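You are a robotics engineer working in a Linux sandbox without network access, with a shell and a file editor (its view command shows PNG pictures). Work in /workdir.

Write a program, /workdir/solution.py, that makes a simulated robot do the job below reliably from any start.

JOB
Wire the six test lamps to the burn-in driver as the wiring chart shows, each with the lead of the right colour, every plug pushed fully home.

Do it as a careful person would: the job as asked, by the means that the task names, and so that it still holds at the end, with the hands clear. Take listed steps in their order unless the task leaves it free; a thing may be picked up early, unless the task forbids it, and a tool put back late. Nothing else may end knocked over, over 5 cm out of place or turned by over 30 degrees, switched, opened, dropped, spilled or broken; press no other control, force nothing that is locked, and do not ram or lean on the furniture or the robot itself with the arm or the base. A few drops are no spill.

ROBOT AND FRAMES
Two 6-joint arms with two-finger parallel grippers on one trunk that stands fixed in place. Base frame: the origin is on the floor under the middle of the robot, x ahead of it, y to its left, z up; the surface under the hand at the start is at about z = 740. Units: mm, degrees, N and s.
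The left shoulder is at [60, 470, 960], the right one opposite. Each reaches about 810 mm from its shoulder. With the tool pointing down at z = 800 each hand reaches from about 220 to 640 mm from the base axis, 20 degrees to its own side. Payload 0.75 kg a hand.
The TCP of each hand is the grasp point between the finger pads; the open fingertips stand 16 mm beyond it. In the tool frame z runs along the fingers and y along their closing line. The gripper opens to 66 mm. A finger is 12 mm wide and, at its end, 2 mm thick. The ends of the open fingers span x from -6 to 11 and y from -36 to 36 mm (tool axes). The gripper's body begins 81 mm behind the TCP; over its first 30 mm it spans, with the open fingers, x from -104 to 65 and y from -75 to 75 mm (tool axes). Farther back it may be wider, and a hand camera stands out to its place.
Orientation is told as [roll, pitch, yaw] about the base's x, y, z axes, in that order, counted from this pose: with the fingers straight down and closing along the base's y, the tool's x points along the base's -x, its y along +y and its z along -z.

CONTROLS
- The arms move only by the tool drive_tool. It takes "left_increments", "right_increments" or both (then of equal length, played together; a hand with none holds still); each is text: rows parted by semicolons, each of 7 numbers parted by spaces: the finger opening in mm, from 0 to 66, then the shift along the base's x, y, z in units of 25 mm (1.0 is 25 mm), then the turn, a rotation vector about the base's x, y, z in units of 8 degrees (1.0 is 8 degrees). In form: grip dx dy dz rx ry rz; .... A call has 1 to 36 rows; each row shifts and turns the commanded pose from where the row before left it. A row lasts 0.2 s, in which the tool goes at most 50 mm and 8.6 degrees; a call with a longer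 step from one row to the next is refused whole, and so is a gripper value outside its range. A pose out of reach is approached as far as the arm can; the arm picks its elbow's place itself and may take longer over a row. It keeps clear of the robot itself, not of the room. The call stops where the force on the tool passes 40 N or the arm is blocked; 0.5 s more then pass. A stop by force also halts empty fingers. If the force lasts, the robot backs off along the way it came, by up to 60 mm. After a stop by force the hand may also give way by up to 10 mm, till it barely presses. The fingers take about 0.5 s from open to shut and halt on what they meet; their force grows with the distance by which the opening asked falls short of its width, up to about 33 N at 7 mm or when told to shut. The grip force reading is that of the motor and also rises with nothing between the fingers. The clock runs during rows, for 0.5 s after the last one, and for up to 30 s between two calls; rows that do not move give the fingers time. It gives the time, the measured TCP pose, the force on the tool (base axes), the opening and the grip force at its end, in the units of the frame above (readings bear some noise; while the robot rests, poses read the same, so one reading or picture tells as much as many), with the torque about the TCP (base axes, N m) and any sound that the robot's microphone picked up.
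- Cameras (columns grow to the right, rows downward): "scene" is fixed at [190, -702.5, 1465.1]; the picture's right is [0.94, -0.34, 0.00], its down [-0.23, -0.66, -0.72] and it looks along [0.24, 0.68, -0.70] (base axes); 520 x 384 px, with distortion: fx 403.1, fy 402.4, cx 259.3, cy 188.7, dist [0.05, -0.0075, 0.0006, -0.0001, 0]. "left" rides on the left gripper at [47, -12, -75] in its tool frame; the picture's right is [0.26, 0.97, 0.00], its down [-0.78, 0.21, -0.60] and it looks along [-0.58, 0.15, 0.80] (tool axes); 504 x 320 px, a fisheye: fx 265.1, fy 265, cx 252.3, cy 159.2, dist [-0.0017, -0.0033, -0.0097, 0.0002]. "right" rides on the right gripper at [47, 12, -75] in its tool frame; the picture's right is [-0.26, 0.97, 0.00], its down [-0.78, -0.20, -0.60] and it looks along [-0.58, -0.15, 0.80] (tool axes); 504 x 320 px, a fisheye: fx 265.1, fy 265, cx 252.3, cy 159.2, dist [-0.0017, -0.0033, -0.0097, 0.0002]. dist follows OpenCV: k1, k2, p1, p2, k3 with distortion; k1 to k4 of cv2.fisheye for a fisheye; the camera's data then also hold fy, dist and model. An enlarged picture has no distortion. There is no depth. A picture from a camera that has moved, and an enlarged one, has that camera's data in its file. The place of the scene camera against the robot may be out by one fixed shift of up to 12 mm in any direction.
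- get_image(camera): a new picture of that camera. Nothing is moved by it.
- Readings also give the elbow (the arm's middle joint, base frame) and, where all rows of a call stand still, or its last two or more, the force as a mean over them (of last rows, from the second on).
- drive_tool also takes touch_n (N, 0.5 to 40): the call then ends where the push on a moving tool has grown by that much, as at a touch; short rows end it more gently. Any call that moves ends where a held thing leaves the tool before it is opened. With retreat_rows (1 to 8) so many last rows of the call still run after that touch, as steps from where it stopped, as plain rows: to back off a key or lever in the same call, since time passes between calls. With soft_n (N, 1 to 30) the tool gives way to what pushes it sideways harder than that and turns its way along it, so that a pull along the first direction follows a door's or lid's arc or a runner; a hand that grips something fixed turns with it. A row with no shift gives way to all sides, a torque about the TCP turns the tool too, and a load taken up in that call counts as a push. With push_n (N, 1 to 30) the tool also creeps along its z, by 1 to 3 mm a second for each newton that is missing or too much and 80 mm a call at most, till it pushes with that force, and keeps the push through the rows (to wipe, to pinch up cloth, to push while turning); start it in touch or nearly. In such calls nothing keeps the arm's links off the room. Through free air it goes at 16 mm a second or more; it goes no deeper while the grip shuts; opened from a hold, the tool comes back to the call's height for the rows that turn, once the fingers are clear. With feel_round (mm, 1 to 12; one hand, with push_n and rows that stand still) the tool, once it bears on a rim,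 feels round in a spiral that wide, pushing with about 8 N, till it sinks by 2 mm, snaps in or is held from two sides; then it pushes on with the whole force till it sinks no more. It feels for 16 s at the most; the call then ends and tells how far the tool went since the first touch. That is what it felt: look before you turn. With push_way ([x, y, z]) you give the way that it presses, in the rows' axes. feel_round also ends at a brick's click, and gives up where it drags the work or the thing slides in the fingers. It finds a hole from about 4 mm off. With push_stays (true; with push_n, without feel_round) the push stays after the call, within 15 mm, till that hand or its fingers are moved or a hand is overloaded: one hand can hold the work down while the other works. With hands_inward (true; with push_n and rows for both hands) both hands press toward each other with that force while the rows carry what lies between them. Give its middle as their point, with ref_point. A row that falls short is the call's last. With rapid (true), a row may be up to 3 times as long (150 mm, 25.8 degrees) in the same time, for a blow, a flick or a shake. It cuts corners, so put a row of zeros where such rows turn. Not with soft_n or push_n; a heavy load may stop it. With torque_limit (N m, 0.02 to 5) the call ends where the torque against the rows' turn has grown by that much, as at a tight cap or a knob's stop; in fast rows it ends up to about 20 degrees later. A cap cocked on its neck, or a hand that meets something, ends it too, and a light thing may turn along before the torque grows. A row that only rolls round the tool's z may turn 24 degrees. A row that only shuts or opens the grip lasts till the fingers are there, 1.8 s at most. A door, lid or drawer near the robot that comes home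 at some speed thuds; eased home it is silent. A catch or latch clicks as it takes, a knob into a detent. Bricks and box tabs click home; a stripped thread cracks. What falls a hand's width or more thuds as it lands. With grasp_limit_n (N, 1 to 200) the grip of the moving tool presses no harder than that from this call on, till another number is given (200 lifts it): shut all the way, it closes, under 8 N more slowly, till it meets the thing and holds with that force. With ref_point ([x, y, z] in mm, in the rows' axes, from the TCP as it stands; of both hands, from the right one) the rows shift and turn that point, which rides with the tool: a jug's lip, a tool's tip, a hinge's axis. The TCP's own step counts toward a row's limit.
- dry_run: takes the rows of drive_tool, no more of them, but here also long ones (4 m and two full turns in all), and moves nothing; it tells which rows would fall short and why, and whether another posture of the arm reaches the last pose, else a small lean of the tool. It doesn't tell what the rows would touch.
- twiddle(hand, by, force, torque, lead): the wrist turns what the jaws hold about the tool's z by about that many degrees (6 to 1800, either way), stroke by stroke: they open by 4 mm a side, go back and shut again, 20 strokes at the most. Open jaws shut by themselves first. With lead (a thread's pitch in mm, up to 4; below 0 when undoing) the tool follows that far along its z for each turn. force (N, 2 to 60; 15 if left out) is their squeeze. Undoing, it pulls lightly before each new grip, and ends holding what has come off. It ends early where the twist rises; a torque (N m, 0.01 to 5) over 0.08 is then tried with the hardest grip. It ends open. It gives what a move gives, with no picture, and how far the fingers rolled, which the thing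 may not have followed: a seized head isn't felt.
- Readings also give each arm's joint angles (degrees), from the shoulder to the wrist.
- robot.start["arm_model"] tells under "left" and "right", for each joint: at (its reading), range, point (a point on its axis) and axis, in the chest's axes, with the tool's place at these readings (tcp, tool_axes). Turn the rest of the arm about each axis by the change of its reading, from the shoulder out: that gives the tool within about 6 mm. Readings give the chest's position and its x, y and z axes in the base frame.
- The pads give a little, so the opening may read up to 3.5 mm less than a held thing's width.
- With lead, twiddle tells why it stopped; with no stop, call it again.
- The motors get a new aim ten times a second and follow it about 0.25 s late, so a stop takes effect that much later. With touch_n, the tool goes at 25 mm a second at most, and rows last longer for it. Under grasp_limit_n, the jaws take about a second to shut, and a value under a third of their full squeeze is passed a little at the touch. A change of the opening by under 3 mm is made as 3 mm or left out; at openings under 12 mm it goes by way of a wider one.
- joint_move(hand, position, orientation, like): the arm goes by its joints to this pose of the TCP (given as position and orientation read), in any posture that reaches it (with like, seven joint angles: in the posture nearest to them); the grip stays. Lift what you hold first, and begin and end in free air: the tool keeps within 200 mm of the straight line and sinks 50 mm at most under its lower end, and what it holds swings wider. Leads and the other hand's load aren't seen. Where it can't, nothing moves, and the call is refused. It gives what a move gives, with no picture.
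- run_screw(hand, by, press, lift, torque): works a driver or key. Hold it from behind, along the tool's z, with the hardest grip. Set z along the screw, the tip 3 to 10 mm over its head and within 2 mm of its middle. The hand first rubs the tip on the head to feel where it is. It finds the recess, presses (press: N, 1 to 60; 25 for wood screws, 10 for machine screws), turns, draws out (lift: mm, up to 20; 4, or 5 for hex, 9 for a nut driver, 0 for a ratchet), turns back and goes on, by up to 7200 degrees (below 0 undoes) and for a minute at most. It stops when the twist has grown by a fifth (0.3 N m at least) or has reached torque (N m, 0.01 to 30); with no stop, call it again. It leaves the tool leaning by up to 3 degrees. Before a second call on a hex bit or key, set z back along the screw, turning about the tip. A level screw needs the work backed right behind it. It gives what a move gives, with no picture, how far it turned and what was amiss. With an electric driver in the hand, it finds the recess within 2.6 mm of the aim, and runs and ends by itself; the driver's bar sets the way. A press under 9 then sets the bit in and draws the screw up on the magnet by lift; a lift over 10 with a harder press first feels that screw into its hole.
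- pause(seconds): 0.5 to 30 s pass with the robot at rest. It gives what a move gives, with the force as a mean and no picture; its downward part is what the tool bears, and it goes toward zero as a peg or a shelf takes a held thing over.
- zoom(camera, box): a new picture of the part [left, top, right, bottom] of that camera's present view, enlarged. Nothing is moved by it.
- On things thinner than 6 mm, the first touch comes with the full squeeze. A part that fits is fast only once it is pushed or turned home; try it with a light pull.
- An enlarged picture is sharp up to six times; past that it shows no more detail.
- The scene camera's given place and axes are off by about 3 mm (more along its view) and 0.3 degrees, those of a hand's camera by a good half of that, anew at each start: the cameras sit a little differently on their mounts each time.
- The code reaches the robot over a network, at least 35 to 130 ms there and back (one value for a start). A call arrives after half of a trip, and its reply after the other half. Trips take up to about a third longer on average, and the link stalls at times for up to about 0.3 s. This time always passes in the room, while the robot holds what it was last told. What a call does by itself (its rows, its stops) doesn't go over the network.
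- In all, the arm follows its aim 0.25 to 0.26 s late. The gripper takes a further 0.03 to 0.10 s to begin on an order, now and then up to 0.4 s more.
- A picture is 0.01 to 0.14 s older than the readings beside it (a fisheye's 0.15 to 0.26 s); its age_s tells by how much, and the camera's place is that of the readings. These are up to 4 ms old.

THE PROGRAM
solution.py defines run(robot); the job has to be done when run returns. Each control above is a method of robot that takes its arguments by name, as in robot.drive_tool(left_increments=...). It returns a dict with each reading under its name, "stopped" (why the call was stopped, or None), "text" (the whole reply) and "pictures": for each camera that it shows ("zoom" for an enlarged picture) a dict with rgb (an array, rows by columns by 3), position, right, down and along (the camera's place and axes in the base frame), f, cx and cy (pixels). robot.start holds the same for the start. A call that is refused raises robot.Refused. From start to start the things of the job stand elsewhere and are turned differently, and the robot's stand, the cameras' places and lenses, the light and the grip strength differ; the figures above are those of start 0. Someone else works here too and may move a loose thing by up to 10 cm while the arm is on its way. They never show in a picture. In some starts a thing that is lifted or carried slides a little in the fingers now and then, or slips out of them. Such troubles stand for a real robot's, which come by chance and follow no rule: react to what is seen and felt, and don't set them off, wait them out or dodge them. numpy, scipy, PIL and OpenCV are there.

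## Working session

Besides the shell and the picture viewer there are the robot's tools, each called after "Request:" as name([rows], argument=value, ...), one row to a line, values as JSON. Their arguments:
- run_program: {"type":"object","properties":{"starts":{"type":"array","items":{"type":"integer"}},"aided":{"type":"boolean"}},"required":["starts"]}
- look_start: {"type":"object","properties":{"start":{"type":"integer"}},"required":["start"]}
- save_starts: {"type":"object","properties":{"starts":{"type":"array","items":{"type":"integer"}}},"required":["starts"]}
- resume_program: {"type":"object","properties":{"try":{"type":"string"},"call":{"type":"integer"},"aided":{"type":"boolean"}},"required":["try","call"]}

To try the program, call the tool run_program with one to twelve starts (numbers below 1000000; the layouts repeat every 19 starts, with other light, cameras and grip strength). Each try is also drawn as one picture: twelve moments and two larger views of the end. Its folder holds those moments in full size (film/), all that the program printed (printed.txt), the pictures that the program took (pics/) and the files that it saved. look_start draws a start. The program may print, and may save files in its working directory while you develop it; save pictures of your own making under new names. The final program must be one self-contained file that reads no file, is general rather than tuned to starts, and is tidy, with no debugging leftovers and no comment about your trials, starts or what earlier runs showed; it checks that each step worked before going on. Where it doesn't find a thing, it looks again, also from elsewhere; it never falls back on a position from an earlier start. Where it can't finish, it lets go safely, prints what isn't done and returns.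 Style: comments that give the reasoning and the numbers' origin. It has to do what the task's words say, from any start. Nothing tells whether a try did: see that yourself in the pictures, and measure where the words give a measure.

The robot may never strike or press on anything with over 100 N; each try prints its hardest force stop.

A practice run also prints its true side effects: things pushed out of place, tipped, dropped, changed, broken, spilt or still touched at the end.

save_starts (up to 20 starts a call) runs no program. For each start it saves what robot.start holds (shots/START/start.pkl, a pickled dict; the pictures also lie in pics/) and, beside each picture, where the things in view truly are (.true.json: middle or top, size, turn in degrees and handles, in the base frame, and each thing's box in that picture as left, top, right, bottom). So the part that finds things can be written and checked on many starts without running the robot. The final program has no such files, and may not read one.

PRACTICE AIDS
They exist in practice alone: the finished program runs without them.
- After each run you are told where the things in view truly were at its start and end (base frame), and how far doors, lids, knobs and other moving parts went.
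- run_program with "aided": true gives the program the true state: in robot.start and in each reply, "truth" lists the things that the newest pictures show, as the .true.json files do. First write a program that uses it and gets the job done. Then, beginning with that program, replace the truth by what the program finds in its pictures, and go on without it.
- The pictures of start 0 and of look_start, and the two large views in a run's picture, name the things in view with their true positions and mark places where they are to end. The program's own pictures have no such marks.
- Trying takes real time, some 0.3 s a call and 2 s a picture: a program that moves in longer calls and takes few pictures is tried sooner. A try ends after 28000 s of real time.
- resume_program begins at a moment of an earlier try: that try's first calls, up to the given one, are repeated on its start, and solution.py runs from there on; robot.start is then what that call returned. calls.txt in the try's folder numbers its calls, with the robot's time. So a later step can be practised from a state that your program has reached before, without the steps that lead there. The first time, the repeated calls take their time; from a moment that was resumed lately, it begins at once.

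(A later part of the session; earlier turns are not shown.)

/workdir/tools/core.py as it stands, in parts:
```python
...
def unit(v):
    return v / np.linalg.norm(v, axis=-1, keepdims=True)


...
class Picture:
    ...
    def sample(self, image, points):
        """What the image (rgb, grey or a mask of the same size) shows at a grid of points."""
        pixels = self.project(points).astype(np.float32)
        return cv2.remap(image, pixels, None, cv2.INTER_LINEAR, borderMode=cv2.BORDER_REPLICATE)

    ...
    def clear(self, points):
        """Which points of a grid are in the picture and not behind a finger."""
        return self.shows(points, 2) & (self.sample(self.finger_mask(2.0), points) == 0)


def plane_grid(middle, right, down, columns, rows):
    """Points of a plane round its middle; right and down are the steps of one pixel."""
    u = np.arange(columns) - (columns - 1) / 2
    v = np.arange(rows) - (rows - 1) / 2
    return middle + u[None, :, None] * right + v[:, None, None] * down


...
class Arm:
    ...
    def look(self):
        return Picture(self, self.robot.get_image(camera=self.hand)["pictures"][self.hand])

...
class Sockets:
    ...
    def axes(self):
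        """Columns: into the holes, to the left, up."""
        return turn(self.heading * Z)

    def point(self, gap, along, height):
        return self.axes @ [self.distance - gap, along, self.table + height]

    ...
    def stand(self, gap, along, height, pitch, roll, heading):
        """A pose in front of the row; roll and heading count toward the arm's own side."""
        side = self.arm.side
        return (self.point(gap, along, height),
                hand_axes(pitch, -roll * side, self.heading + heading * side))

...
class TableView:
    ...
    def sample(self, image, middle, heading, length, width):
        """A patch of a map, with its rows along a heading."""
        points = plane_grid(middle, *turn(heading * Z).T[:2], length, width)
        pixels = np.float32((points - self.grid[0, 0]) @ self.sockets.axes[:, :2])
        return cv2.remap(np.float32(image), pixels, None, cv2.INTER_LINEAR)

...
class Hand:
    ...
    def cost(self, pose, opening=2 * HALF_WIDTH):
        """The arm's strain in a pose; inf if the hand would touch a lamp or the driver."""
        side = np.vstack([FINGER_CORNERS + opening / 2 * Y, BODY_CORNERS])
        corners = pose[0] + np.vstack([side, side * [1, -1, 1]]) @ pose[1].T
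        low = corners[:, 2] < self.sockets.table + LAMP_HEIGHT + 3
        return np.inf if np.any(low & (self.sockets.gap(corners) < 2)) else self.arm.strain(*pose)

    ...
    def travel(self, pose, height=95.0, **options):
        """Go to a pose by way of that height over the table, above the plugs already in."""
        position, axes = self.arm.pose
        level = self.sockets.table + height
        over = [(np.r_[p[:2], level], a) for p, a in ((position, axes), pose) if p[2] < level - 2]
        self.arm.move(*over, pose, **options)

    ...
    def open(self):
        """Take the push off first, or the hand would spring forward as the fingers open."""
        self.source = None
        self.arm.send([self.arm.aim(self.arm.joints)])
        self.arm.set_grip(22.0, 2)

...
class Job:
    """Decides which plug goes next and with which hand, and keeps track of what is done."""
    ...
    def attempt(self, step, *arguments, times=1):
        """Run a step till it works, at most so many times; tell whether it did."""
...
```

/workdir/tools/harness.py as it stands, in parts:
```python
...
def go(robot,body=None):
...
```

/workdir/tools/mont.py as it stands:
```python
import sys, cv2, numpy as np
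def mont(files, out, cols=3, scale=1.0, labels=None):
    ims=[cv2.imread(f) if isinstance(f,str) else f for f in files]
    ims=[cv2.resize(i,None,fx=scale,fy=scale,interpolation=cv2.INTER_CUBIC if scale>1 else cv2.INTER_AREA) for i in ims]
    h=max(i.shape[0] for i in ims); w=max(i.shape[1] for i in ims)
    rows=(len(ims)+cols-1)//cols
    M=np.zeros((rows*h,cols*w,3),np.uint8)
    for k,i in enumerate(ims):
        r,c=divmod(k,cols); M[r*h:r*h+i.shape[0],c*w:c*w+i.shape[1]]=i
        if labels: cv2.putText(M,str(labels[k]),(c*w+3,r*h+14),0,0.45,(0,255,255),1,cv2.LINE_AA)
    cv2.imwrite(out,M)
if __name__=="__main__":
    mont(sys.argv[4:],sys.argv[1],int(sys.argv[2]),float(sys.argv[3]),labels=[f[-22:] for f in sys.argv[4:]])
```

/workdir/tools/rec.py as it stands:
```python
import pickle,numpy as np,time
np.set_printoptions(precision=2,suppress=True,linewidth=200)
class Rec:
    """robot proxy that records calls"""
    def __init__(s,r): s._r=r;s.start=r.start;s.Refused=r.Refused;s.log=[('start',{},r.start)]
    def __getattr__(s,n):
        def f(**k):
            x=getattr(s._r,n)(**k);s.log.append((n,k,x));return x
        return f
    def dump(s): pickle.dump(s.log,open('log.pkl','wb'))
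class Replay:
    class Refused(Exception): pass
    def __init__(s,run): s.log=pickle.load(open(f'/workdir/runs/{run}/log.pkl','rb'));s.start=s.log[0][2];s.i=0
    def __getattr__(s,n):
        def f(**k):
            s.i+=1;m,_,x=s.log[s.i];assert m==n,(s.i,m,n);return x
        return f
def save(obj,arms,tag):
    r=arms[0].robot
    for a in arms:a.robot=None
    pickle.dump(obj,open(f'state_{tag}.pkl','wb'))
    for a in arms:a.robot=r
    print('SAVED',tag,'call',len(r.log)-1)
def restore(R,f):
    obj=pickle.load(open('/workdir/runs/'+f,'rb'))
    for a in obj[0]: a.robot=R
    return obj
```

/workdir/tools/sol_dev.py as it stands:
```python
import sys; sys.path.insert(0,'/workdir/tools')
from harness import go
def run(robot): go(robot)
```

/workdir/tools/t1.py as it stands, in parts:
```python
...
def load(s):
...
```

View /workdir/tmp/m.png

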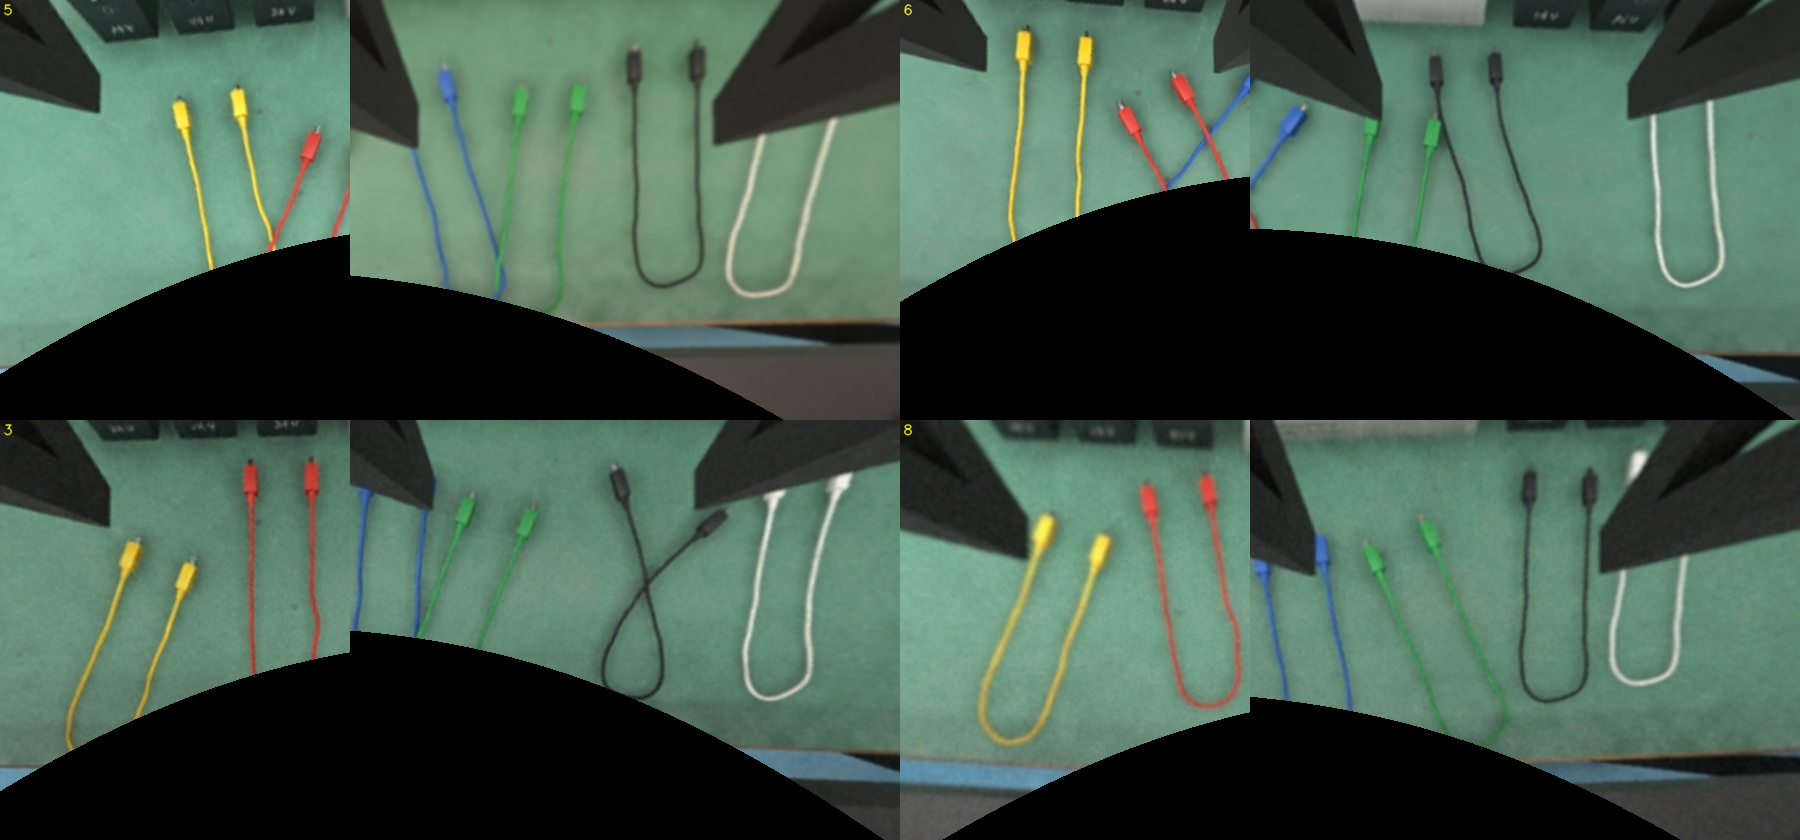

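```bash
cd /workdir && cat > solution.py <<'E'
import sys; sys.path.insert(0,'/workdir/tools')
from harness import *
def body(R):
    job=Job(R)
    for hand in job.hands: job.attempt(hand.travel, hand.arm.rest, times=2)
    out=[]
    for hand in job.hands:
        job.attempt(job.survey, hand, times=3)
        for along in (20,130,240,350):
            c,pose=min(((hand.cost(p,66)+r/50,p) for r in (0,10,20) for p in [hand.sockets.stand(215,along*hand.arm.side,190,-22,r,0)]),key=lambda o:o[0])
            hand.travel(pose,still=1);out.append((hand.arm.look(),hand.sockets,c))
    for h in job.hands: h.sockets.sightings={};h.arm.robot=None
    pickle.dump(out,open('over.pkl','wb'))
    R.log=R.log[:1]
def run(robot): go(robot,body)
E
```

```text
(no output)
```

Request:
run_program(starts=[0,1,3,4,5,6,9,10,12,13,14,15], aided=true)

```text
start 0: the program ran to its end; ended at 97 s after 79 calls; force stops 0; side effects: none; picture: runs/026_start0/film.png
truly, at the start (base frame, mm): red lead middle [332.0, 166.0, 745.0]; red plug middle [446.0, 146.0, 747.0], turned -117.0 degrees; red plug middle [445.0, 91.0, 747.0], turned -116.0 degrees; yellow lead middle [291.0, 231.0, 744.0]; yellow plug middle [430.0, 257.0, 747.0], turned -90.0 degrees; yellow plug middle [395.0, 195.0, 747.0], turned -84.0 degrees; blue lead middle [348.0, 21.0, 743.0]; blue plug middle [473.0, 45.0, 747.0], turned -93.0 degrees; blue plug middle [470.0, -15.0, 747.0], turned -93.0 degrees; white lead middle [271.0, -367.0, 743.0]; white plug middle [387.0, -314.0, 747.0], turned -79.0 degrees; white plug middle [398.0, -373.0, 747.0], turned -79.0 degrees; green lead middle [358.0, -130.0, 743.0]; green plug middle [483.0, -102.0, 747.0], turned -91.0 degrees; green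 plug middle [480.0, -163.0, 747.0], turned -92.0 degrees; black lead middle [276.0, -220.0, 760.0]
truly, at the end (base frame, mm): red lead middle [332.0, 166.0, 745.0]; red plug middle [446.0, 146.0, 747.0], turned -117.0 degrees; yellow lead middle [291.0, 231.0, 744.0]; yellow plug middle [430.0, 257.0, 747.0], turned -90.0 degrees; yellow plug middle [395.0, 195.0, 747.0], turned -84.0 degrees; blue lead middle [348.0, 21.0, 743.0]; white lead middle [271.0, -367.0, 743.0]; white plug middle [387.0, -314.0, 747.0], turned -79.0 degrees; white plug middle [398.0, -373.0, 747.0], turned -79.0 degrees; green lead middle [358.0, -130.0, 743.0]; green plug middle [483.0, -102.0, 747.0], turned -91.0 degrees; black lead middle [276.0, -220.0, 760.0]; black plug middle [395.0, -220.0, 747.0], turned -89.0 degrees; black plug middle [392.0, -269.0, 747.0], turned -100.0 degrees; red filter middle [410.0, 661.0, 746.0], turned -90.0 degrees; spot reflector middle [505.0, 661.0, 757.0], turned -90.0 degrees

start 1: the program ran to its end; ended at 94 s after 79 calls; force stops 0; side effects: none; picture: runs/026_start1/film.png
truly, at the start (base frame, mm): red lead middle [294.0, 73.0, 743.0]; red plug middle [402.0, 140.0, 747.0], turned -72.0 degrees; red plug middle [421.0, 84.0, 747.0], turned -72.0 degrees; yellow lead middle [302.0, 297.0, 743.0]; yellow plug middle [420.0, 249.0, 747.0], turned -126.0 degrees; yellow plug middle [385.0, 200.0, 747.0], turned -126.0 degrees; blue lead middle [368.0, 59.0, 747.0]; blue plug middle [493.0, 43.0, 747.0], turned -112.0 degrees; blue plug middle [471.0, -13.0, 747.0], turned -112.0 degrees; white lead middle [362.0, -363.0, 743.0]; white plug middle [480.0, -318.0, 747.0], turned -83.0 degrees; white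 plug middle [488.0, -378.0, 747.0], turned -83.0 degrees; green lead middle [332.0, -132.0, 743.0]; green plug middle [456.0, -103.0, 747.0], turned -90.0 degrees; green plug middle [455.0, -163.0, 747.0], turned -90.0 degrees; black lead middle [327.0, -273.0, 743.0]
truly, at the end (base frame, mm): red lead middle [294.0, 73.0, 743.0]; red plug middle [402.0, 140.0, 747.0], turned -72.0 degrees; red plug middle [421.0, 84.0, 747.0], turned -72.0 degrees; yellow lead middle [302.0, 297.0, 743.0]; blue lead middle [368.0, 59.0, 747.0]; blue plug middle [493.0, 43.0, 747.0], turned -112.0 degrees; blue plug middle [471.0, -13.0, 747.0], turned -112.0 degrees; white lead middle [362.0, -363.0, 743.0]; white plug middle [480.0, -318.0, 747.0], turned -83.0 degrees; white plug middle [488.0, -378.0, 747.0], turned -83.0 degrees; green lead middle [332.0, -132.0, 743.0]; green plug middle [456.0, -103.0, 747.0], turned -90.0 degrees; green plug middle [455.0, -163.0, 747.0], turned -90.0 degrees; black lead middle [327.0, -273.0, 743.0]; black plug middle [433.0, -204.0, 747.0], turned -70.0 degrees; black plug middle [453.0, -260.0, 747.0], turned -70.0 degrees

start 3: the program ran to its end; ended at 99 s after 79 calls; force stops 0; side effects: none; picture: runs/026_start3/film.png
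truly, at the start (base frame, mm): red lead middle [359.0, 145.0, 743.0]; red plug middle [482.0, 176.0, 747.0], turned -89.0 degrees; red plug middle [483.0, 116.0, 747.0], turned -90.0 degrees; yellow lead middle [284.0, 314.0, 743.0]; yellow plug middle [409.0, 296.0, 747.0], turned -111.0 degrees; yellow plug middle [387.0, 240.0, 747.0], turned -112.0 degrees; blue lead middle [324.0, 29.0, 744.0]; blue plug middle [451.0, 48.0, 747.0], turned -96.0 degrees; blue plug middle [443.0, -12.0, 747.0], turned -97.0 degrees; white lead middle [338.0, -368.0, 743.0]; white plug middle [457.0, -348.0, 747.0], turned -94.0 degrees; white plug middle [465.0, -409.0, 747.0], turned -101.0 degrees; green lead middle [302.0, -39.0, 744.0]; green plug middle [423.0, -50.0, 747.0], turned -109.0 degrees; green plug middle [413.0, -110.0, 747.0], turned -111.0 degrees; black lead middle [328.0, -228.0, 745.0]
truly, at the end (base frame, mm): red lead middle [359.0, 145.0, 743.0]; red plug middle [482.0, 176.0, 747.0], turned -89.0 degrees; red plug middle [483.0, 116.0, 747.0], turned -90.0 degrees; yellow lead middle [284.0, 314.0, 743.0]; yellow plug middle [409.0, 296.0, 747.0], turned -111.0 degrees; yellow plug middle [387.0, 240.0, 747.0], turned -112.0 degrees; blue lead middle [324.0, 29.0, 744.0]; blue plug middle [451.0, 48.0, 747.0], turned -96.0 degrees; blue plug middle [443.0, -12.0, 747.0], turned -97.0 degrees; white lead middle [338.0, -368.0, 743.0]; white plug middle [457.0, -348.0, 747.0], turned -94.0 degrees; white plug middle [465.0, -409.0, 747.0], turned -101.0 degrees; green lead middle [302.0, -39.0, 744.0]; black lead middle [328.0, -228.0, 745.0]; black plug middle [419.0, -290.0, 747.0], turned 43.0 degrees; red filter middle [410.0, 661.0, 746.0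], turned -90.0 degrees

start 4: the program ran to its end; ended at 96 s after 79 calls; force stops 0; side effects: none; picture: runs/026_start4/film.png
truly, at the start (base frame, mm): red lead middle [318.0, 196.0, 745.0]; red plug middle [434.0, 167.0, 747.0], turned -125.0 degrees; red plug middle [418.0, 107.0, 747.0], turned -124.0 degrees; yellow lead middle [324.0, 213.0, 744.0]; yellow plug middle [434.0, 279.0, 747.0], turned -75.0 degrees; yellow plug middle [444.0, 232.0, 747.0], turned -62.0 degrees; blue lead middle [274.0, -38.0, 743.0]; blue plug middle [390.0, 20.0, 747.0], turned -73.0 degrees; blue plug middle [395.0, -24.0, 747.0], turned -70.0 degrees; white lead middle [331.0, -401.0, 745.0]; white plug middle [433.0, -325.0, 747.0], turned 134.0 degrees; white plug middle [438.0, -373.0, 748.0], turned 89.0 degrees; green lead middle [349.0, -112.0, 743.0]; green plug middle [470.0, -76.0, 747.0], turned -82.0 degrees; green plug middle [474.0, -135.0, 747.0], turned -90.0 degrees; black lead middle [297.0, -259.0, 743.0]
truly, at the end (base frame, mm): red lead middle [318.0, 196.0, 745.0]; red plug middle [434.0, 167.0, 747.0], turned -125.0 degrees; yellow lead middle [324.0, 213.0, 744.0]; yellow plug middle [434.0, 279.0, 747.0], turned -75.0 degrees; yellow plug middle [444.0, 232.0, 747.0], turned -62.0 degrees; blue lead middle [274.0, -38.0, 743.0]; blue plug middle [390.0, 20.0, 747.0], turned -73.0 degrees; blue plug middle [395.0, -24.0, 747.0], turned -70.0 degrees; white lead middle [331.0, -401.0, 745.0]; white plug middle [433.0, -325.0, 747.0], turned 134.0 degrees; white plug middle [438.0, -373.0, 748.0], turned 89.0 degrees; green lead middle [349.0, -112.0, 743.0]; green plug middle [474.0, -135.0, 747.0], turned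 -90.0 degrees; black lead middle [297.0, -259.0, 743.0]; black plug middle [409.0, -189.0, 747.0], turned -65.0 degrees; black plug middle [417.0, -246.0, 747.0], turned -67.0 degrees

start 5: the program ran to its end; ended at 96 s after 79 calls; force stops 0; side effects: none; picture: runs/026_start5/film.png
truly, at the start (base frame, mm): red lead middle [279.0, 146.0, 744.0]; red plug middle [401.0, 121.0, 747.0], turned -113.0 degrees; red plug middle [384.0, 75.0, 747.0], turned -112.0 degrees; yellow lead middle [324.0, 199.0, 744.0]; yellow plug middle [442.0, 247.0, 747.0], turned -81.0 degrees; yellow plug middle [449.0, 189.0, 747.0], turned -84.0 degrees; blue lead middle [308.0, -42.0, 744.0]; blue plug middle [421.0, 16.0, 747.0], turned -71.0 degrees; blue plug middle [434.0, -36.0, 747.0], turned -77.0 degrees; white lead middle [310.0, -356.0, 743.0]; white plug middle [437.0, -356.0, 747.0], turned -104.0 degrees; white plug middle [423.0, -414.0, 747.0], turned -104.0 degrees; green lead middle [293.0, -118.0, 744.0]; green plug middle [415.0, -106.0, 747.0], turned -98.0 degrees; green plug middle [416.0, -162.0, 747.0], turned -101.0 degrees; black lead middle [323.0, -250.0, 743.0]
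truly, at the end (base frame, mm): red lead middle [279.0, 146.0, 744.0]; red plug middle [401.0, 121.0, 747.0], turned -113.0 degrees; red plug middle [384.0, 75.0, 747.0], turned -112.0 degrees; yellow lead middle [324.0, 199.0, 744.0]; yellow plug middle [442.0, 247.0, 747.0], turned -81.0 degrees; yellow plug middle [449.0, 189.0, 747.0], turned -84.0 degrees; blue lead middle [308.0, -42.0, 744.0]; white lead middle [310.0, -356.0, 743.0]; white plug middle [437.0, -356.0, 747.0], turned -104.0 degrees; white plug middle [423.0, -414.0, 747.0], turned -104.0 degrees; green lead middle [293.0, -118.0, 744.0]; black lead middle [323.0, -250.0, 743.0]; black plug middle [448.0, -277.0, 747.0], turned -89.0 degrees; red filter middle [410.0, 661.0, 746.0], turned -90.0 degrees; spot reflector middle [505.0, 661.0, 757.0], turned -90.0 degrees; blue filter middle [410.0, 743.0, 746.0], turned -90.0 degrees

start 6: the program ran to its end; ended at 90 s after 77 calls; force stops 0; side effects: none; picture: runs/026_start6/film.png
truly, at the start (base frame, mm): red lead middle [327.0, 85.0, 745.0]; red plug middle [413.0, 176.0, 747.0], turned -58.0 degrees; red plug middle [449.0, 125.0, 747.0], turned -57.0 degrees; yellow lead middle [355.0, 255.0, 743.0]; yellow plug middle [478.0, 284.0, 747.0], turned -90.0 degrees; yellow plug middle [478.0, 224.0, 747.0], turned -91.0 degrees; blue lead middle [342.0, 101.0, 744.0]; blue plug middle [465.0, 55.0, 747.0], turned -124.0 degrees; blue plug middle [422.0, 6.0, 747.0], turned -122.0 degrees; white lead middle [356.0, -393.0, 743.0]; white plug middle [477.0, -353.0, 747.0], turned -85.0 degrees; white plug middle [481.0, -413.0, 747.0], turned -85.0 degrees; green lead middle [296.0, -81.0, 743.0]; green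 plug middle [423.0, -71.0, 747.0], turned -99.0 degrees; green plug middle [413.0, -131.0, 747.0], turned -99.0 degrees; black lead middle [361.0, -191.0, 743.0]
truly, at the end (base frame, mm): red lead middle [327.0, 85.0, 745.0]; red plug middle [413.0, 176.0, 747.0], turned -58.0 degrees; red plug middle [449.0, 125.0, 747.0], turned -57.0 degrees; yellow lead middle [355.0, 255.0, 743.0]; yellow plug middle [478.0, 284.0, 747.0], turned -90.0 degrees; yellow plug middle [478.0, 224.0, 747.0], turned -91.0 degrees; blue lead middle [342.0, 101.0, 744.0]; white lead middle [356.0, -393.0, 743.0]; white plug middle [477.0, -353.0, 747.0], turned -85.0 degrees; white plug middle [481.0, -413.0, 747.0], turned -85.0 degrees; green lead middle [296.0, -81.0, 743.0]; green plug middle [423.0, -71.0, 747.0], turned -99.0 degrees; green plug middle [413.0, -131.0, 747.0], turned -99.0 degrees; black lead middle [361.0, -191.0, 743.0]; black plug middle [478.0, -133.0, 747.0], turned -85.0 degrees; red filter middle [410.0, 661.0, 746.0], turned -90.0 degrees

start 9: the program ran to its end; ended at 93 s after 79 calls; force stops 0; side effects: none; picture: runs/026_start9/film.png
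truly, at the start (base frame, mm): red lead middle [300.0, 114.0, 743.0]; red plug middle [434.0, 137.0, 747.0], turned -89.0 degrees; red plug middle [411.0, 67.0, 747.0], turned -94.0 degrees; yellow lead middle [360.0, 340.0, 743.0]; yellow plug middle [484.0, 316.0, 747.0], turned -115.0 degrees; yellow plug middle [459.0, 261.0, 747.0], turned -115.0 degrees; blue lead middle [315.0, 34.0, 743.0]; blue plug middle [441.0, 33.0, 747.0], turned -101.0 degrees; blue plug middle [430.0, -24.0, 747.0], turned -107.0 degrees; white lead middle [322.0, -406.0, 743.0]; white plug middle [440.0, -359.0, 747.0], turned -82.0 degrees; white plug middle [449.0, -418.0, 747.0], turned -82.0 degrees; green lead middle [364.0, -132.0, 743.0]; green plug middle [486.0, -97.0, 747.0], turned -87.0 degrees; green plug middle [488.0, -155.0, 747.0], turned -91.0 degrees; black lead middle [350.0, -169.0, 745.0]
truly, at the end (base frame, mm): red lead middle [300.0, 114.0, 743.0]; red plug middle [434.0, 137.0, 747.0], turned -89.0 degrees; yellow lead middle [360.0, 340.0, 743.0]; yellow plug middle [484.0, 316.0, 747.0], turned -115.0 degrees; yellow plug middle [459.0, 261.0, 747.0], turned -115.0 degrees; blue lead middle [315.0, 34.0, 743.0]; white lead middle [322.0, -406.0, 743.0]; white plug middle [440.0, -359.0, 747.0], turned -82.0 degrees; white plug middle [449.0, -418.0, 747.0], turned -82.0 degrees; green lead middle [364.0, -132.0, 743.0]; green plug middle [486.0, -97.0, 747.0], turned -87.0 degrees; black lead middle [350.0, -169.0, 745.0]; black plug middle [464.0, -235.0, 747.0], turned -128.0 degrees; black plug middle [424.0, -262.0, 747.0], turned -125.0 degrees; red filter middle [410.0, 661.0, 746.0], turned -90.0 degrees; spot reflector middle [505.0,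 661.0, 757.0], turned -90.0 degrees

start 10: the program ran to its end; ended at 94 s after 79 calls; force stops 0; side effects: none; picture: runs/026_start10/film.png
truly, at the start (base frame, mm): red lead middle [350.0, 87.0, 743.0]; red plug middle [444.0, 173.0, 747.0], turned -61.0 degrees; red plug middle [472.0, 120.0, 747.0], turned -62.0 degrees; yellow lead middle [340.0, 342.0, 743.0]; yellow plug middle [465.0, 323.0, 747.0], turned -112.0 degrees; yellow plug middle [443.0, 267.0, 747.0], turned -112.0 degrees; blue lead middle [317.0, 7.0, 744.0]; blue plug middle [437.0, 48.0, 747.0], turned -82.0 degrees; blue plug middle [442.0, -2.0, 747.0], turned -83.0 degrees; white lead middle [302.0, -368.0, 743.0]; white plug middle [409.0, -298.0, 747.0], turned -70.0 degrees; white plug middle [429.0, -355.0, 747.0], turned -70.0 degrees; green lead middle [321.0, -113.0, 743.0]; green plug middle [437.0, -62.0, 747.0], turned -80.0 degrees; green plug middle [448.0, -122.0, 747.0], turned -80.0 degrees; black lead middle [372.0, -249.0, 743.0]
truly, at the end (base frame, mm): red lead middle [350.0, 87.0, 743.0]; red plug middle [444.0, 173.0, 747.0], turned -61.0 degrees; red plug middle [472.0, 120.0, 747.0], turned -62.0 degrees; yellow lead middle [340.0, 342.0, 743.0]; yellow plug middle [465.0, 323.0, 747.0], turned -112.0 degrees; yellow plug middle [443.0, 267.0, 747.0], turned -112.0 degrees; blue lead middle [317.0, 7.0, 744.0]; blue plug middle [437.0, 48.0, 747.0], turned -82.0 degrees; blue plug middle [442.0, -2.0, 747.0], turned -83.0 degrees; white lead middle [302.0, -368.0, 743.0]; white plug middle [409.0, -298.0, 747.0], turned -70.0 degrees; white plug middle [429.0, -355.0, 747.0], turned -70.0 degrees; green lead middle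 [321.0, -113.0, 743.0]; green plug middle [437.0, -62.0, 747.0], turned -80.0 degrees; green plug middle [448.0, -122.0, 747.0], turned -80.0 degrees; black lead middle [372.0, -249.0, 743.0]

start 12: the program ran to its end; ended at 96 s after 79 calls; force stops 0; side effects: none; picture: runs/026_start12/film.png
truly, at the start (base frame, mm): red lead middle [288.0, 88.0, 744.0]; red plug middle [387.0, 165.0, 747.0], turned -66.0 degrees; red plug middle [415.0, 113.0, 747.0], turned -68.0 degrees; yellow lead middle [328.0, 260.0, 743.0]; yellow plug middle [447.0, 304.0, 747.0], turned -83.0 degrees; yellow plug middle [454.0, 244.0, 747.0], turned -83.0 degrees; blue lead middle [297.0, 23.0, 744.0]; blue plug middle [423.0, 41.0, 747.0], turned -93.0 degrees; blue plug middle [417.0, -19.0, 747.0], turned -96.0 degrees; white lead middle [289.0, -335.0, 744.0]; white plug middle [408.0, -337.0, 747.0], turned -107.0 degrees; white plug middle [410.0, -389.0, 747.0], turned -103.0 degrees; green lead middle [347.0, -89.0, 743.0]; green plug middle [472.0, -67.0, 747.0], turned -94.0 degrees; green plug middle [468.0, -127.0, 747.0], turned -94.0 degrees; black lead middle [321.0, -264.0, 744.0]
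truly, at the end (base frame, mm): red lead middle [288.0, 88.0, 744.0]; red plug middle [387.0, 165.0, 747.0], turned -66.0 degrees; red plug middle [415.0, 113.0, 747.0], turned -68.0 degrees; yellow lead middle [328.0, 260.0, 743.0]; yellow plug middle [447.0, 304.0, 747.0], turned -83.0 degrees; yellow plug middle [454.0, 244.0, 747.0], turned -83.0 degrees; blue lead middle [297.0, 23.0, 744.0]; blue plug middle [417.0, -19.0, 747.0], turned -96.0 degrees; white lead middle [289.0, -335.0, 744.0]; white plug middle [408.0, -337.0, 747.0], turned -107.0 degrees; white plug middle [410.0, -389.0, 747.0], turned -103.0 degrees; green lead middle [347.0, -89.0, 743.0]; green plug middle [468.0, -127.0, 747.0], turned -94.0 degrees; black lead middle [321.0, -264.0, 744.0]; black plug middle [449.0, -224.0, 747.0], turned -81.0 degrees; black plug middle [439.0, -280.0, 747.0], turned -83.0 degrees

start 13: the program ran to its end; ended at 93 s after 79 calls; force stops 0; side effects: none; picture: runs/026_start13/film.png
truly, at the start (base frame, mm): red lead middle [309.0, 159.0, 743.0]; red plug middle [441.0, 148.0, 747.0], turned -109.0 degrees; red plug middle [412.0, 92.0, 747.0], turned -101.0 degrees; yellow lead middle [276.0, 191.0, 744.0]; yellow plug middle [384.0, 257.0, 747.0], turned -72.0 degrees; yellow plug middle [403.0, 200.0, 747.0], turned -71.0 degrees; blue lead middle [346.0, 5.0, 743.0]; blue plug middle [467.0, 45.0, 747.0], turned -85.0 degrees; blue plug middle [472.0, -14.0, 747.0], turned -85.0 degrees; white lead middle [280.0, -415.0, 743.0]; white plug middle [358.0, -315.0, 747.0], turned -51.0 degrees; white plug middle [395.0, -362.0, 747.0], turned -52.0 degrees; green lead middle [346.0, -125.0, 743.0]; green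 plug middle [465.0, -80.0, 747.0], turned -83.0 degrees; green plug middle [472.0, -140.0, 747.0], turned -83.0 degrees; black lead middle [331.0, -308.0, 743.0]
truly, at the end (base frame, mm): red lead middle [309.0, 159.0, 743.0]; red plug middle [441.0, 148.0, 747.0], turned -109.0 degrees; yellow lead middle [276.0, 191.0, 744.0]; yellow plug middle [384.0, 257.0, 747.0], turned -72.0 degrees; blue lead middle [346.0, 5.0, 743.0]; blue plug middle [467.0, 45.0, 747.0], turned -85.0 degrees; blue plug middle [472.0, -14.0, 747.0], turned -85.0 degrees; white lead middle [280.0, -415.0, 743.0]; white plug middle [358.0, -315.0, 747.0], turned -51.0 degrees; white plug middle [395.0, -362.0, 747.0], turned -52.0 degrees; green lead middle [346.0, -125.0, 743.0]; green plug middle [465.0, -80.0, 747.0], turned -83.0 degrees; green plug middle [472.0, -140.0, 747.0], turned -83.0 degrees; black lead middle [331.0, -308.0, 743.0]; black plug middle [438.0, -239.0, 747.0], turned -71.0 degrees; black plug middle [458.0, -295.0, 747.0], turned -71.0 degrees

start 14: the program ran to its end; ended at 96 s after 79 calls; force stops 0; side effects: none; picture: runs/026_start14/film.png
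truly, at the start (base frame, mm): red lead middle [317.0, 92.0, 743.0]; red plug middle [423.0, 162.0, 747.0], turned -70.0 degrees; red plug middle [444.0, 106.0, 747.0], turned -70.0 degrees; yellow lead middle [276.0, 318.0, 743.0]; yellow plug middle [401.0, 293.0, 747.0], turned -115.0 degrees; yellow plug middle [375.0, 239.0, 747.0], turned -115.0 degrees; blue lead middle [302.0, 11.0, 743.0]; blue plug middle [418.0, 64.0, 747.0], turned -79.0 degrees; blue plug middle [429.0, 5.0, 747.0], turned -79.0 degrees; white lead middle [342.0, -360.0, 743.0]; white plug middle [461.0, -317.0, 747.0], turned -84.0 degrees; white plug middle [468.0, -377.0, 747.0], turned -84.0 degrees; green lead middle [341.0, -102.0, 743.0]; green plug middle [455.0, -45.0, 747.0], turned -77.0 degrees; green plug middle [468.0, -103.0, 747.0], turned -77.0 degrees; black lead middle [315.0, -214.0, 743.0]
truly, at the end (base frame, mm): red lead middle [317.0, 92.0, 743.0]; red plug middle [423.0, 162.0, 747.0], turned -70.0 degrees; red plug middle [444.0, 106.0, 747.0], turned -70.0 degrees; yellow lead middle [276.0, 318.0, 743.0]; yellow plug middle [401.0, 293.0, 747.0], turned -115.0 degrees; yellow plug middle [375.0, 239.0, 747.0], turned -115.0 degrees; blue lead middle [302.0, 11.0, 743.0]; white lead middle [342.0, -360.0, 743.0]; white plug middle [461.0, -317.0, 747.0], turned -84.0 degrees; white plug middle [468.0, -377.0, 747.0], turned -84.0 degrees; green lead middle [341.0, -102.0, 743.0]; green plug middle [468.0, -103.0, 747.0], turned -77.0 degrees; black lead middle [315.0, -214.0, 743.0]; black plug middle [436.0, -176.0, 747.0], turned -86.0 degrees; black plug middle [440.0, -236.0, 747.0], turned -86.0 degrees; red filter middle [410.0, 661.0, 746.0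], turned -90.0 degrees

start 15: the program ran to its end; ended at 90 s after 77 calls; force stops 0; side effects: none; picture: runs/026_start15/film.png
truly, at the start (base frame, mm): red lead middle [343.0, 130.0, 743.0]; red plug middle [464.0, 170.0, 747.0], turned -85.0 degrees; red plug middle [468.0, 110.0, 747.0], turned -85.0 degrees; yellow lead middle [266.0, 262.0, 743.0]; yellow plug middle [392.0, 250.0, 747.0], turned -109.0 degrees; yellow plug middle [372.0, 193.0, 747.0], turned -109.0 degrees; blue lead middle [293.0, 14.0, 758.0]; blue plug middle [410.0, 40.0, 747.0], turned -74.0 degrees; blue plug middle [417.0, -1.0, 747.0], turned -86.0 degrees; white lead middle [336.0, -322.0, 743.0]; white plug middle [460.0, -290.0, 747.0], turned -89.0 degrees; white plug middle [460.0, -350.0, 747.0], turned -89.0 degrees; green lead middle [356.0, -40.0, 743.0]; green plug middle [480.0, -14.0, 747.0], turned -91.0 degrees; green plug middle [478.0, -74.0, 747.0], turned -92.0 degrees; black lead middle [346.0, -132.0, 743.0]
truly, at the end (base frame, mm): red lead middle [343.0, 130.0, 743.0]; red plug middle [464.0, 170.0, 747.0], turned -85.0 degrees; red plug middle [468.0, 110.0, 747.0], turned -85.0 degrees; yellow lead middle [266.0, 262.0, 743.0]; yellow plug middle [392.0, 250.0, 747.0], turned -109.0 degrees; yellow plug middle [372.0, 193.0, 747.0], turned -109.0 degrees; blue lead middle [293.0, 14.0, 758.0]; blue plug middle [410.0, 40.0, 747.0], turned -74.0 degrees; blue plug middle [417.0, -1.0, 747.0], turned -86.0 degrees; white lead middle [336.0, -322.0, 743.0]; white plug middle [460.0, -290.0, 747.0], turned -89.0 degrees; white plug middle [460.0, -350.0, 747.0], turned -89.0 degrees; green lead middle [356.0, -40.0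, 743.0]; green plug middle [480.0, -14.0, 747.0], turned -91.0 degrees; black lead middle [346.0, -132.0, 743.0]; black plug middle [473.0, -122.0, 747.0], turned -99.0 degrees
```

```bash
cd /workdir && cp solution.py tools/sol_over.py && cp tools/sol_dev.py solution.py && cat > tools/t10.py <<'E'
import sys; sys.path.insert(0,'/workdir/tools')
from core import *
from rec import *
from mont import mont
ims=[];L=[]
for s in map(int,sys.argv[1:]):
    O=pickle.load(open(f'/workdir/runs/026_start{s}/over.pkl','rb'));best=None
    for p,S,c in O:
        g=plane_grid(S.point(185,-45,2),-S.axes[:,1],-S.axes[:,0],880,370)
        q=p.clear(g)*unit(p.position-g)[...,2];im=p.sample(p.rgb,g)
        if best is None: best,M=q,im*(q>0)[...,None]
        else: M=np.where((q>best)[...,None],im,M);best=np.maximum(q,best)
    ims.append(np.uint8(M)[...,::-1].copy());L.append(s)
print([round(c,1) for _,_,c in O])
mont(ims,'/workdir/tmp/m.png',2,1.0,L)
E
python3 tools/t10.py 0 1 3 4 5 6 9 12 13 15
```

```text
[0.8, 0.1, 0.0, 0.0, 0.8, 0.1, 0.0, 0.0]
```

View /workdir/tmp/m.png

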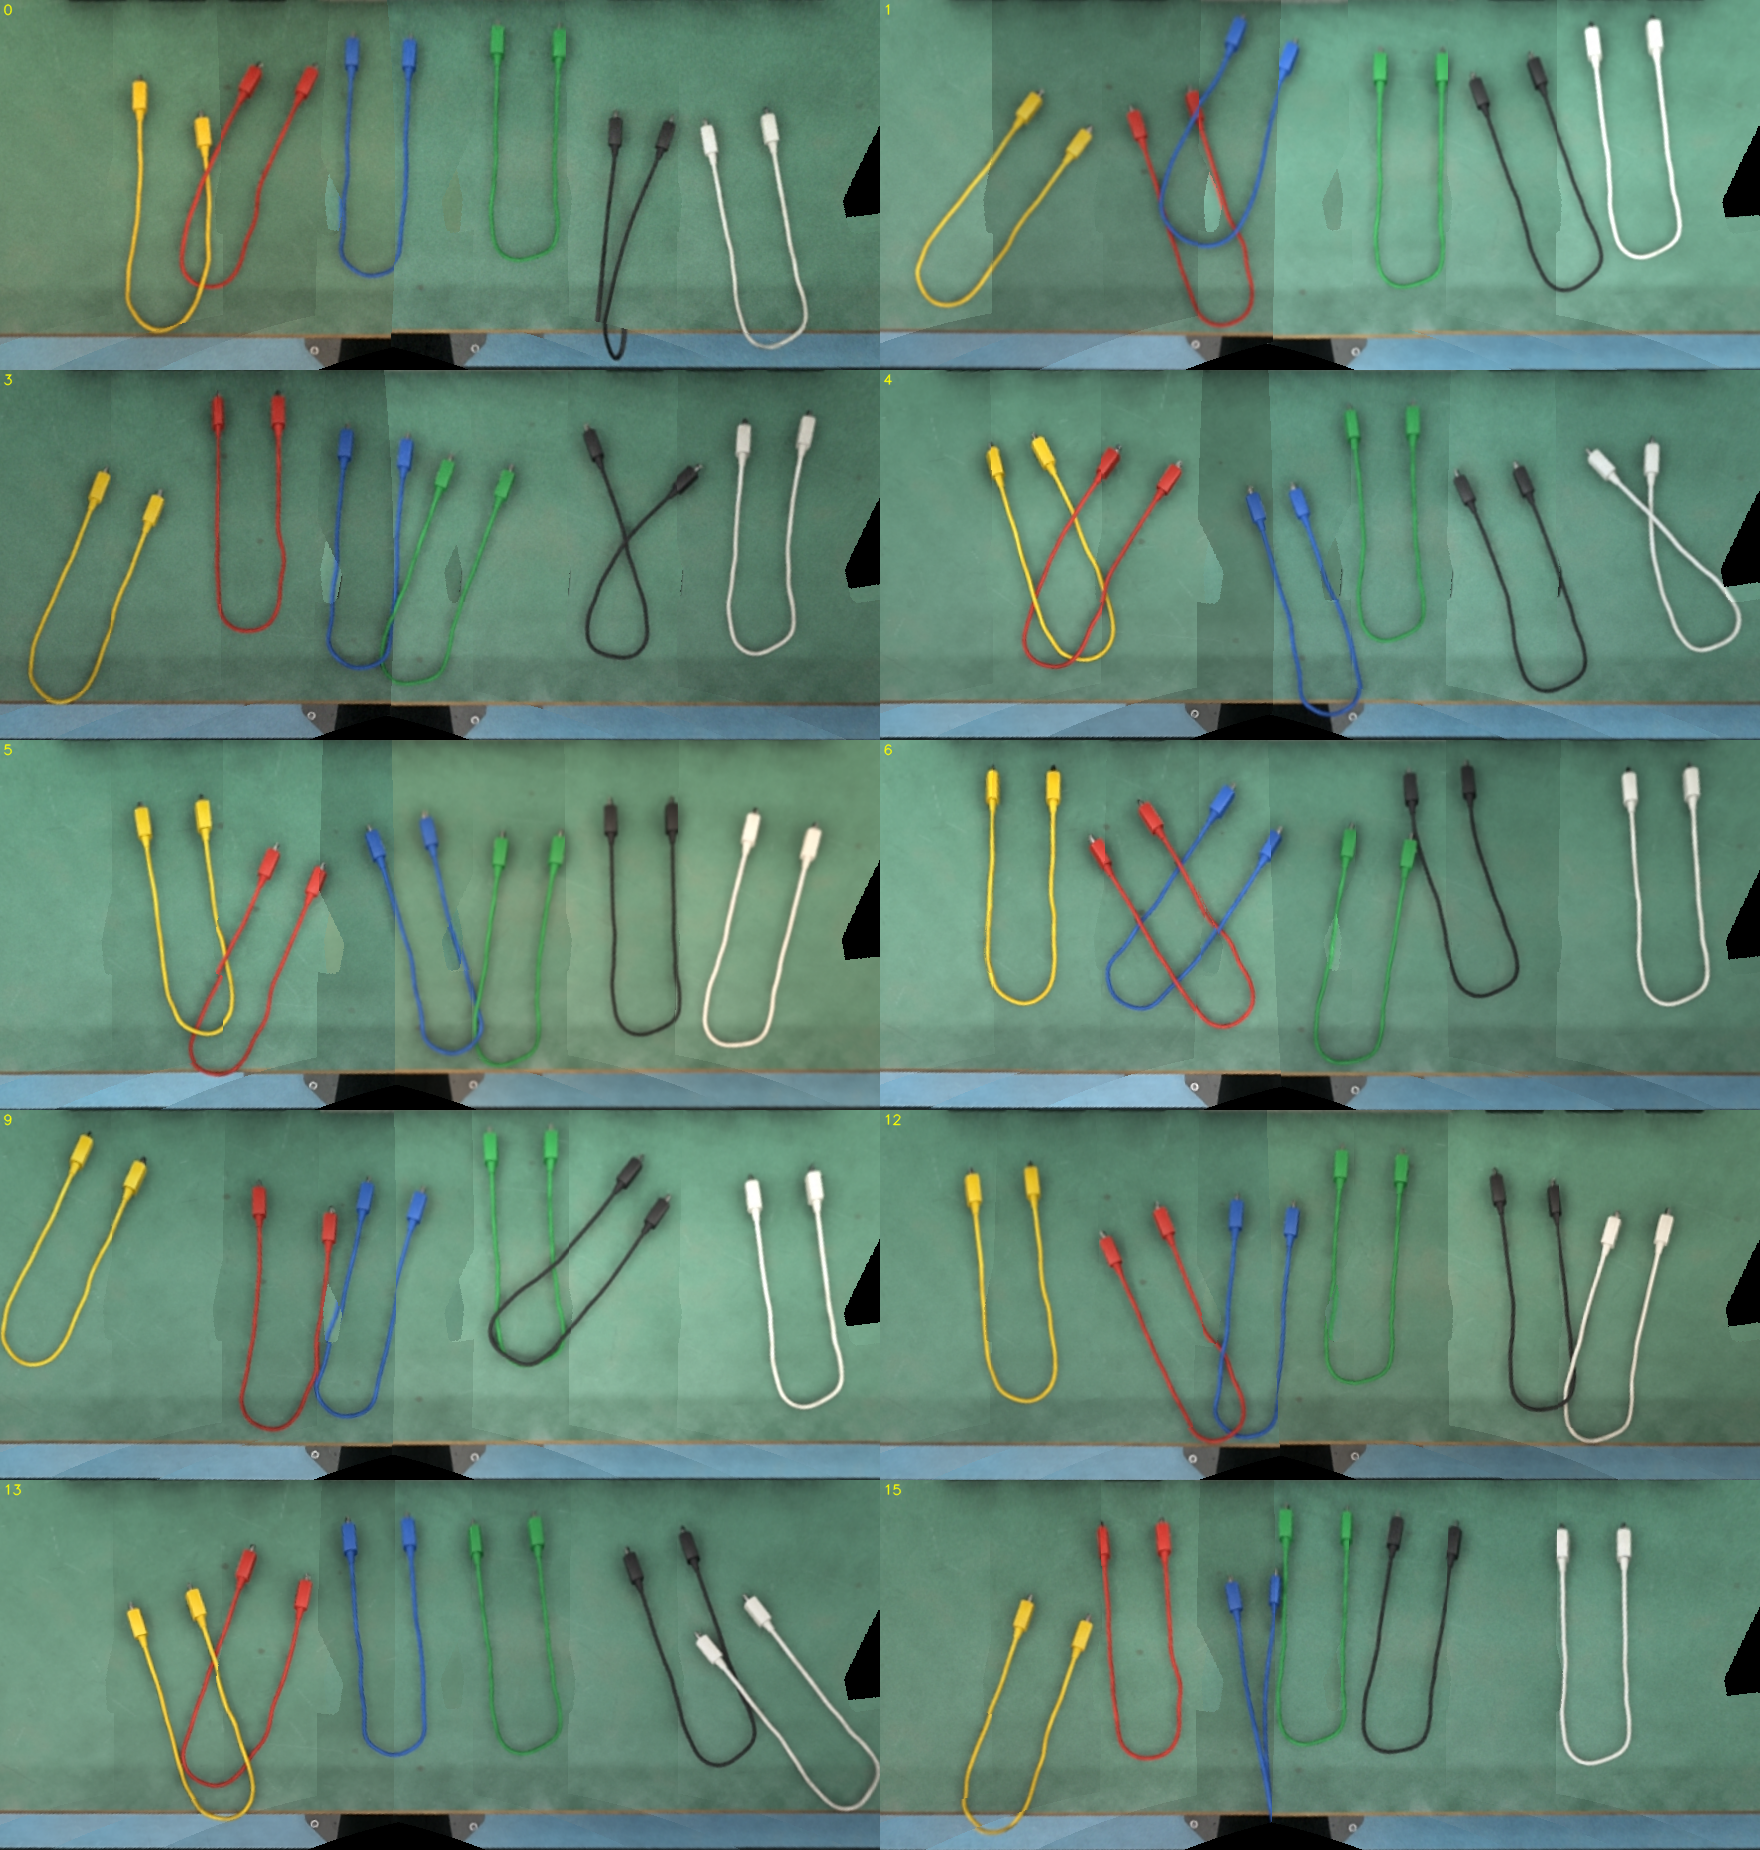

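```bash
cd /workdir && python3 - <<'E'
import sys; sys.path.insert(0,'/workdir/tools')
from rec import *
R=Replay('025_start12')
for i in (641,643,645,646,647,664,666,669,670,671,672):
    n,k,x=R.log[i];print(i,n,x.get('right_position'),x.get('right_orientation'),x.get('right_joint angles'))
t=R.log[670][2]['text'];print(t[:700]);print(R.start['arm_model']['right']['range'])
E
```

```text
641 drive_tool [340.9, -102.1, 774.5] [2.8, -33.5, 114.3] [39.0, 37.3, 0.0, 100.4, 47.9, 47.2, -111.1]
643 drive_tool [337.8, -102.2, 756.5] [3.4, -33.6, 114.1] [39.2, 39.7, 0.0, 100.3, 49.5, 46.0, -113.2]
645 drive_tool [460.5, -109.1, 829.8] [-3.3, -36.6, 2.2] [52.6, 35.5, 0.0, 91.2, -48.2, 41.6, 85.3]
646 zoom None None None
647 drive_tool [499.5, -108.7, 799.3] [-3.2, -42.3, 2.5] [50.2, 42.7, 0.0, 87.4, -60.7, 37.9, 94.9]
664 drive_tool [354.4, -98.7, 758.1] [-0.5, -32.0, 114.1] [39.2, 39.4, 0.0, 99.5, -131.3, -42.6, 67.9]
666 drive_tool [365.3, -121.3, 796.0] [-1.0, -32.2, 114.1] [35.9, 33.4, 0.0, 101.7, -134.5, -46.5, 69.4]
669 drive_tool [376.7, -145.4, 833.0] [-0.7, -32.2, 113.6] [32.4, 28.2, 0.0, 102.2, -138.2, -51.8, 71.7]
670 drive_tool [363.5, -348.4, 931.8] [3.7, -7.0, 21.5] [19.4, -4.7, 0.0, 121.3, -175.3, -56.7, 175.3]
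671 drive_tool [364.2, -350.8, 933.4] [3.7, -7.0, 21.1] [19.0, -4.9, 0.0, 121.2, -175.3, -57.0, 175.3]
672 drive_tool [365.2, -354.6, 934.8] [3.7, -7.0, 20.6] [18.3, -5.1, 0.0, 121.1, -175.2, -57.3, 175.0]
time_s: 932.8
left_position: [348.6, 401.2, 962.0]
left_orientation: [3.3, 0.2, -1.6]
left_contact_force: [10.8, -3.3, -2.2]
left_moment: [0.01, -0.29, 0.0]
left_gripper_width: 65.6
left_grip_force: 0.0
left_joint angles: [15.5, -7.8, 0.0, 118.1, -3.3, 70.8, 14.9]
left_elbow: [78.1, 465.0, 1265.0]
right_position: [363.5, -348.4, 931.8]
right_orientation: [3.7, -7.0, 21.5]
right_contact_force: [-0.4, 0.6, -8.9]
right_moment: [0.17, -0.29, 0.0]
right_gripper_width: 22.4
right_grip_force: 0.0
right_joint angles: [19.4, -4.7, 0.0, 121.3, -175.3, -56.7, 175.3]
right_elbow: [92.9, -458.2, 1264.3]
right hand out of reach, approached as far as the arm can: row 17 (row 17: joint 4, 6 at its end (1 is
[[-175.0, 175.0], [-104.0, 70.0], [0.0, 0.0], [2.0, 178.0], [-175.0, 175.0], [-105.0, 126.0], [-175.0, 175.0]]
```

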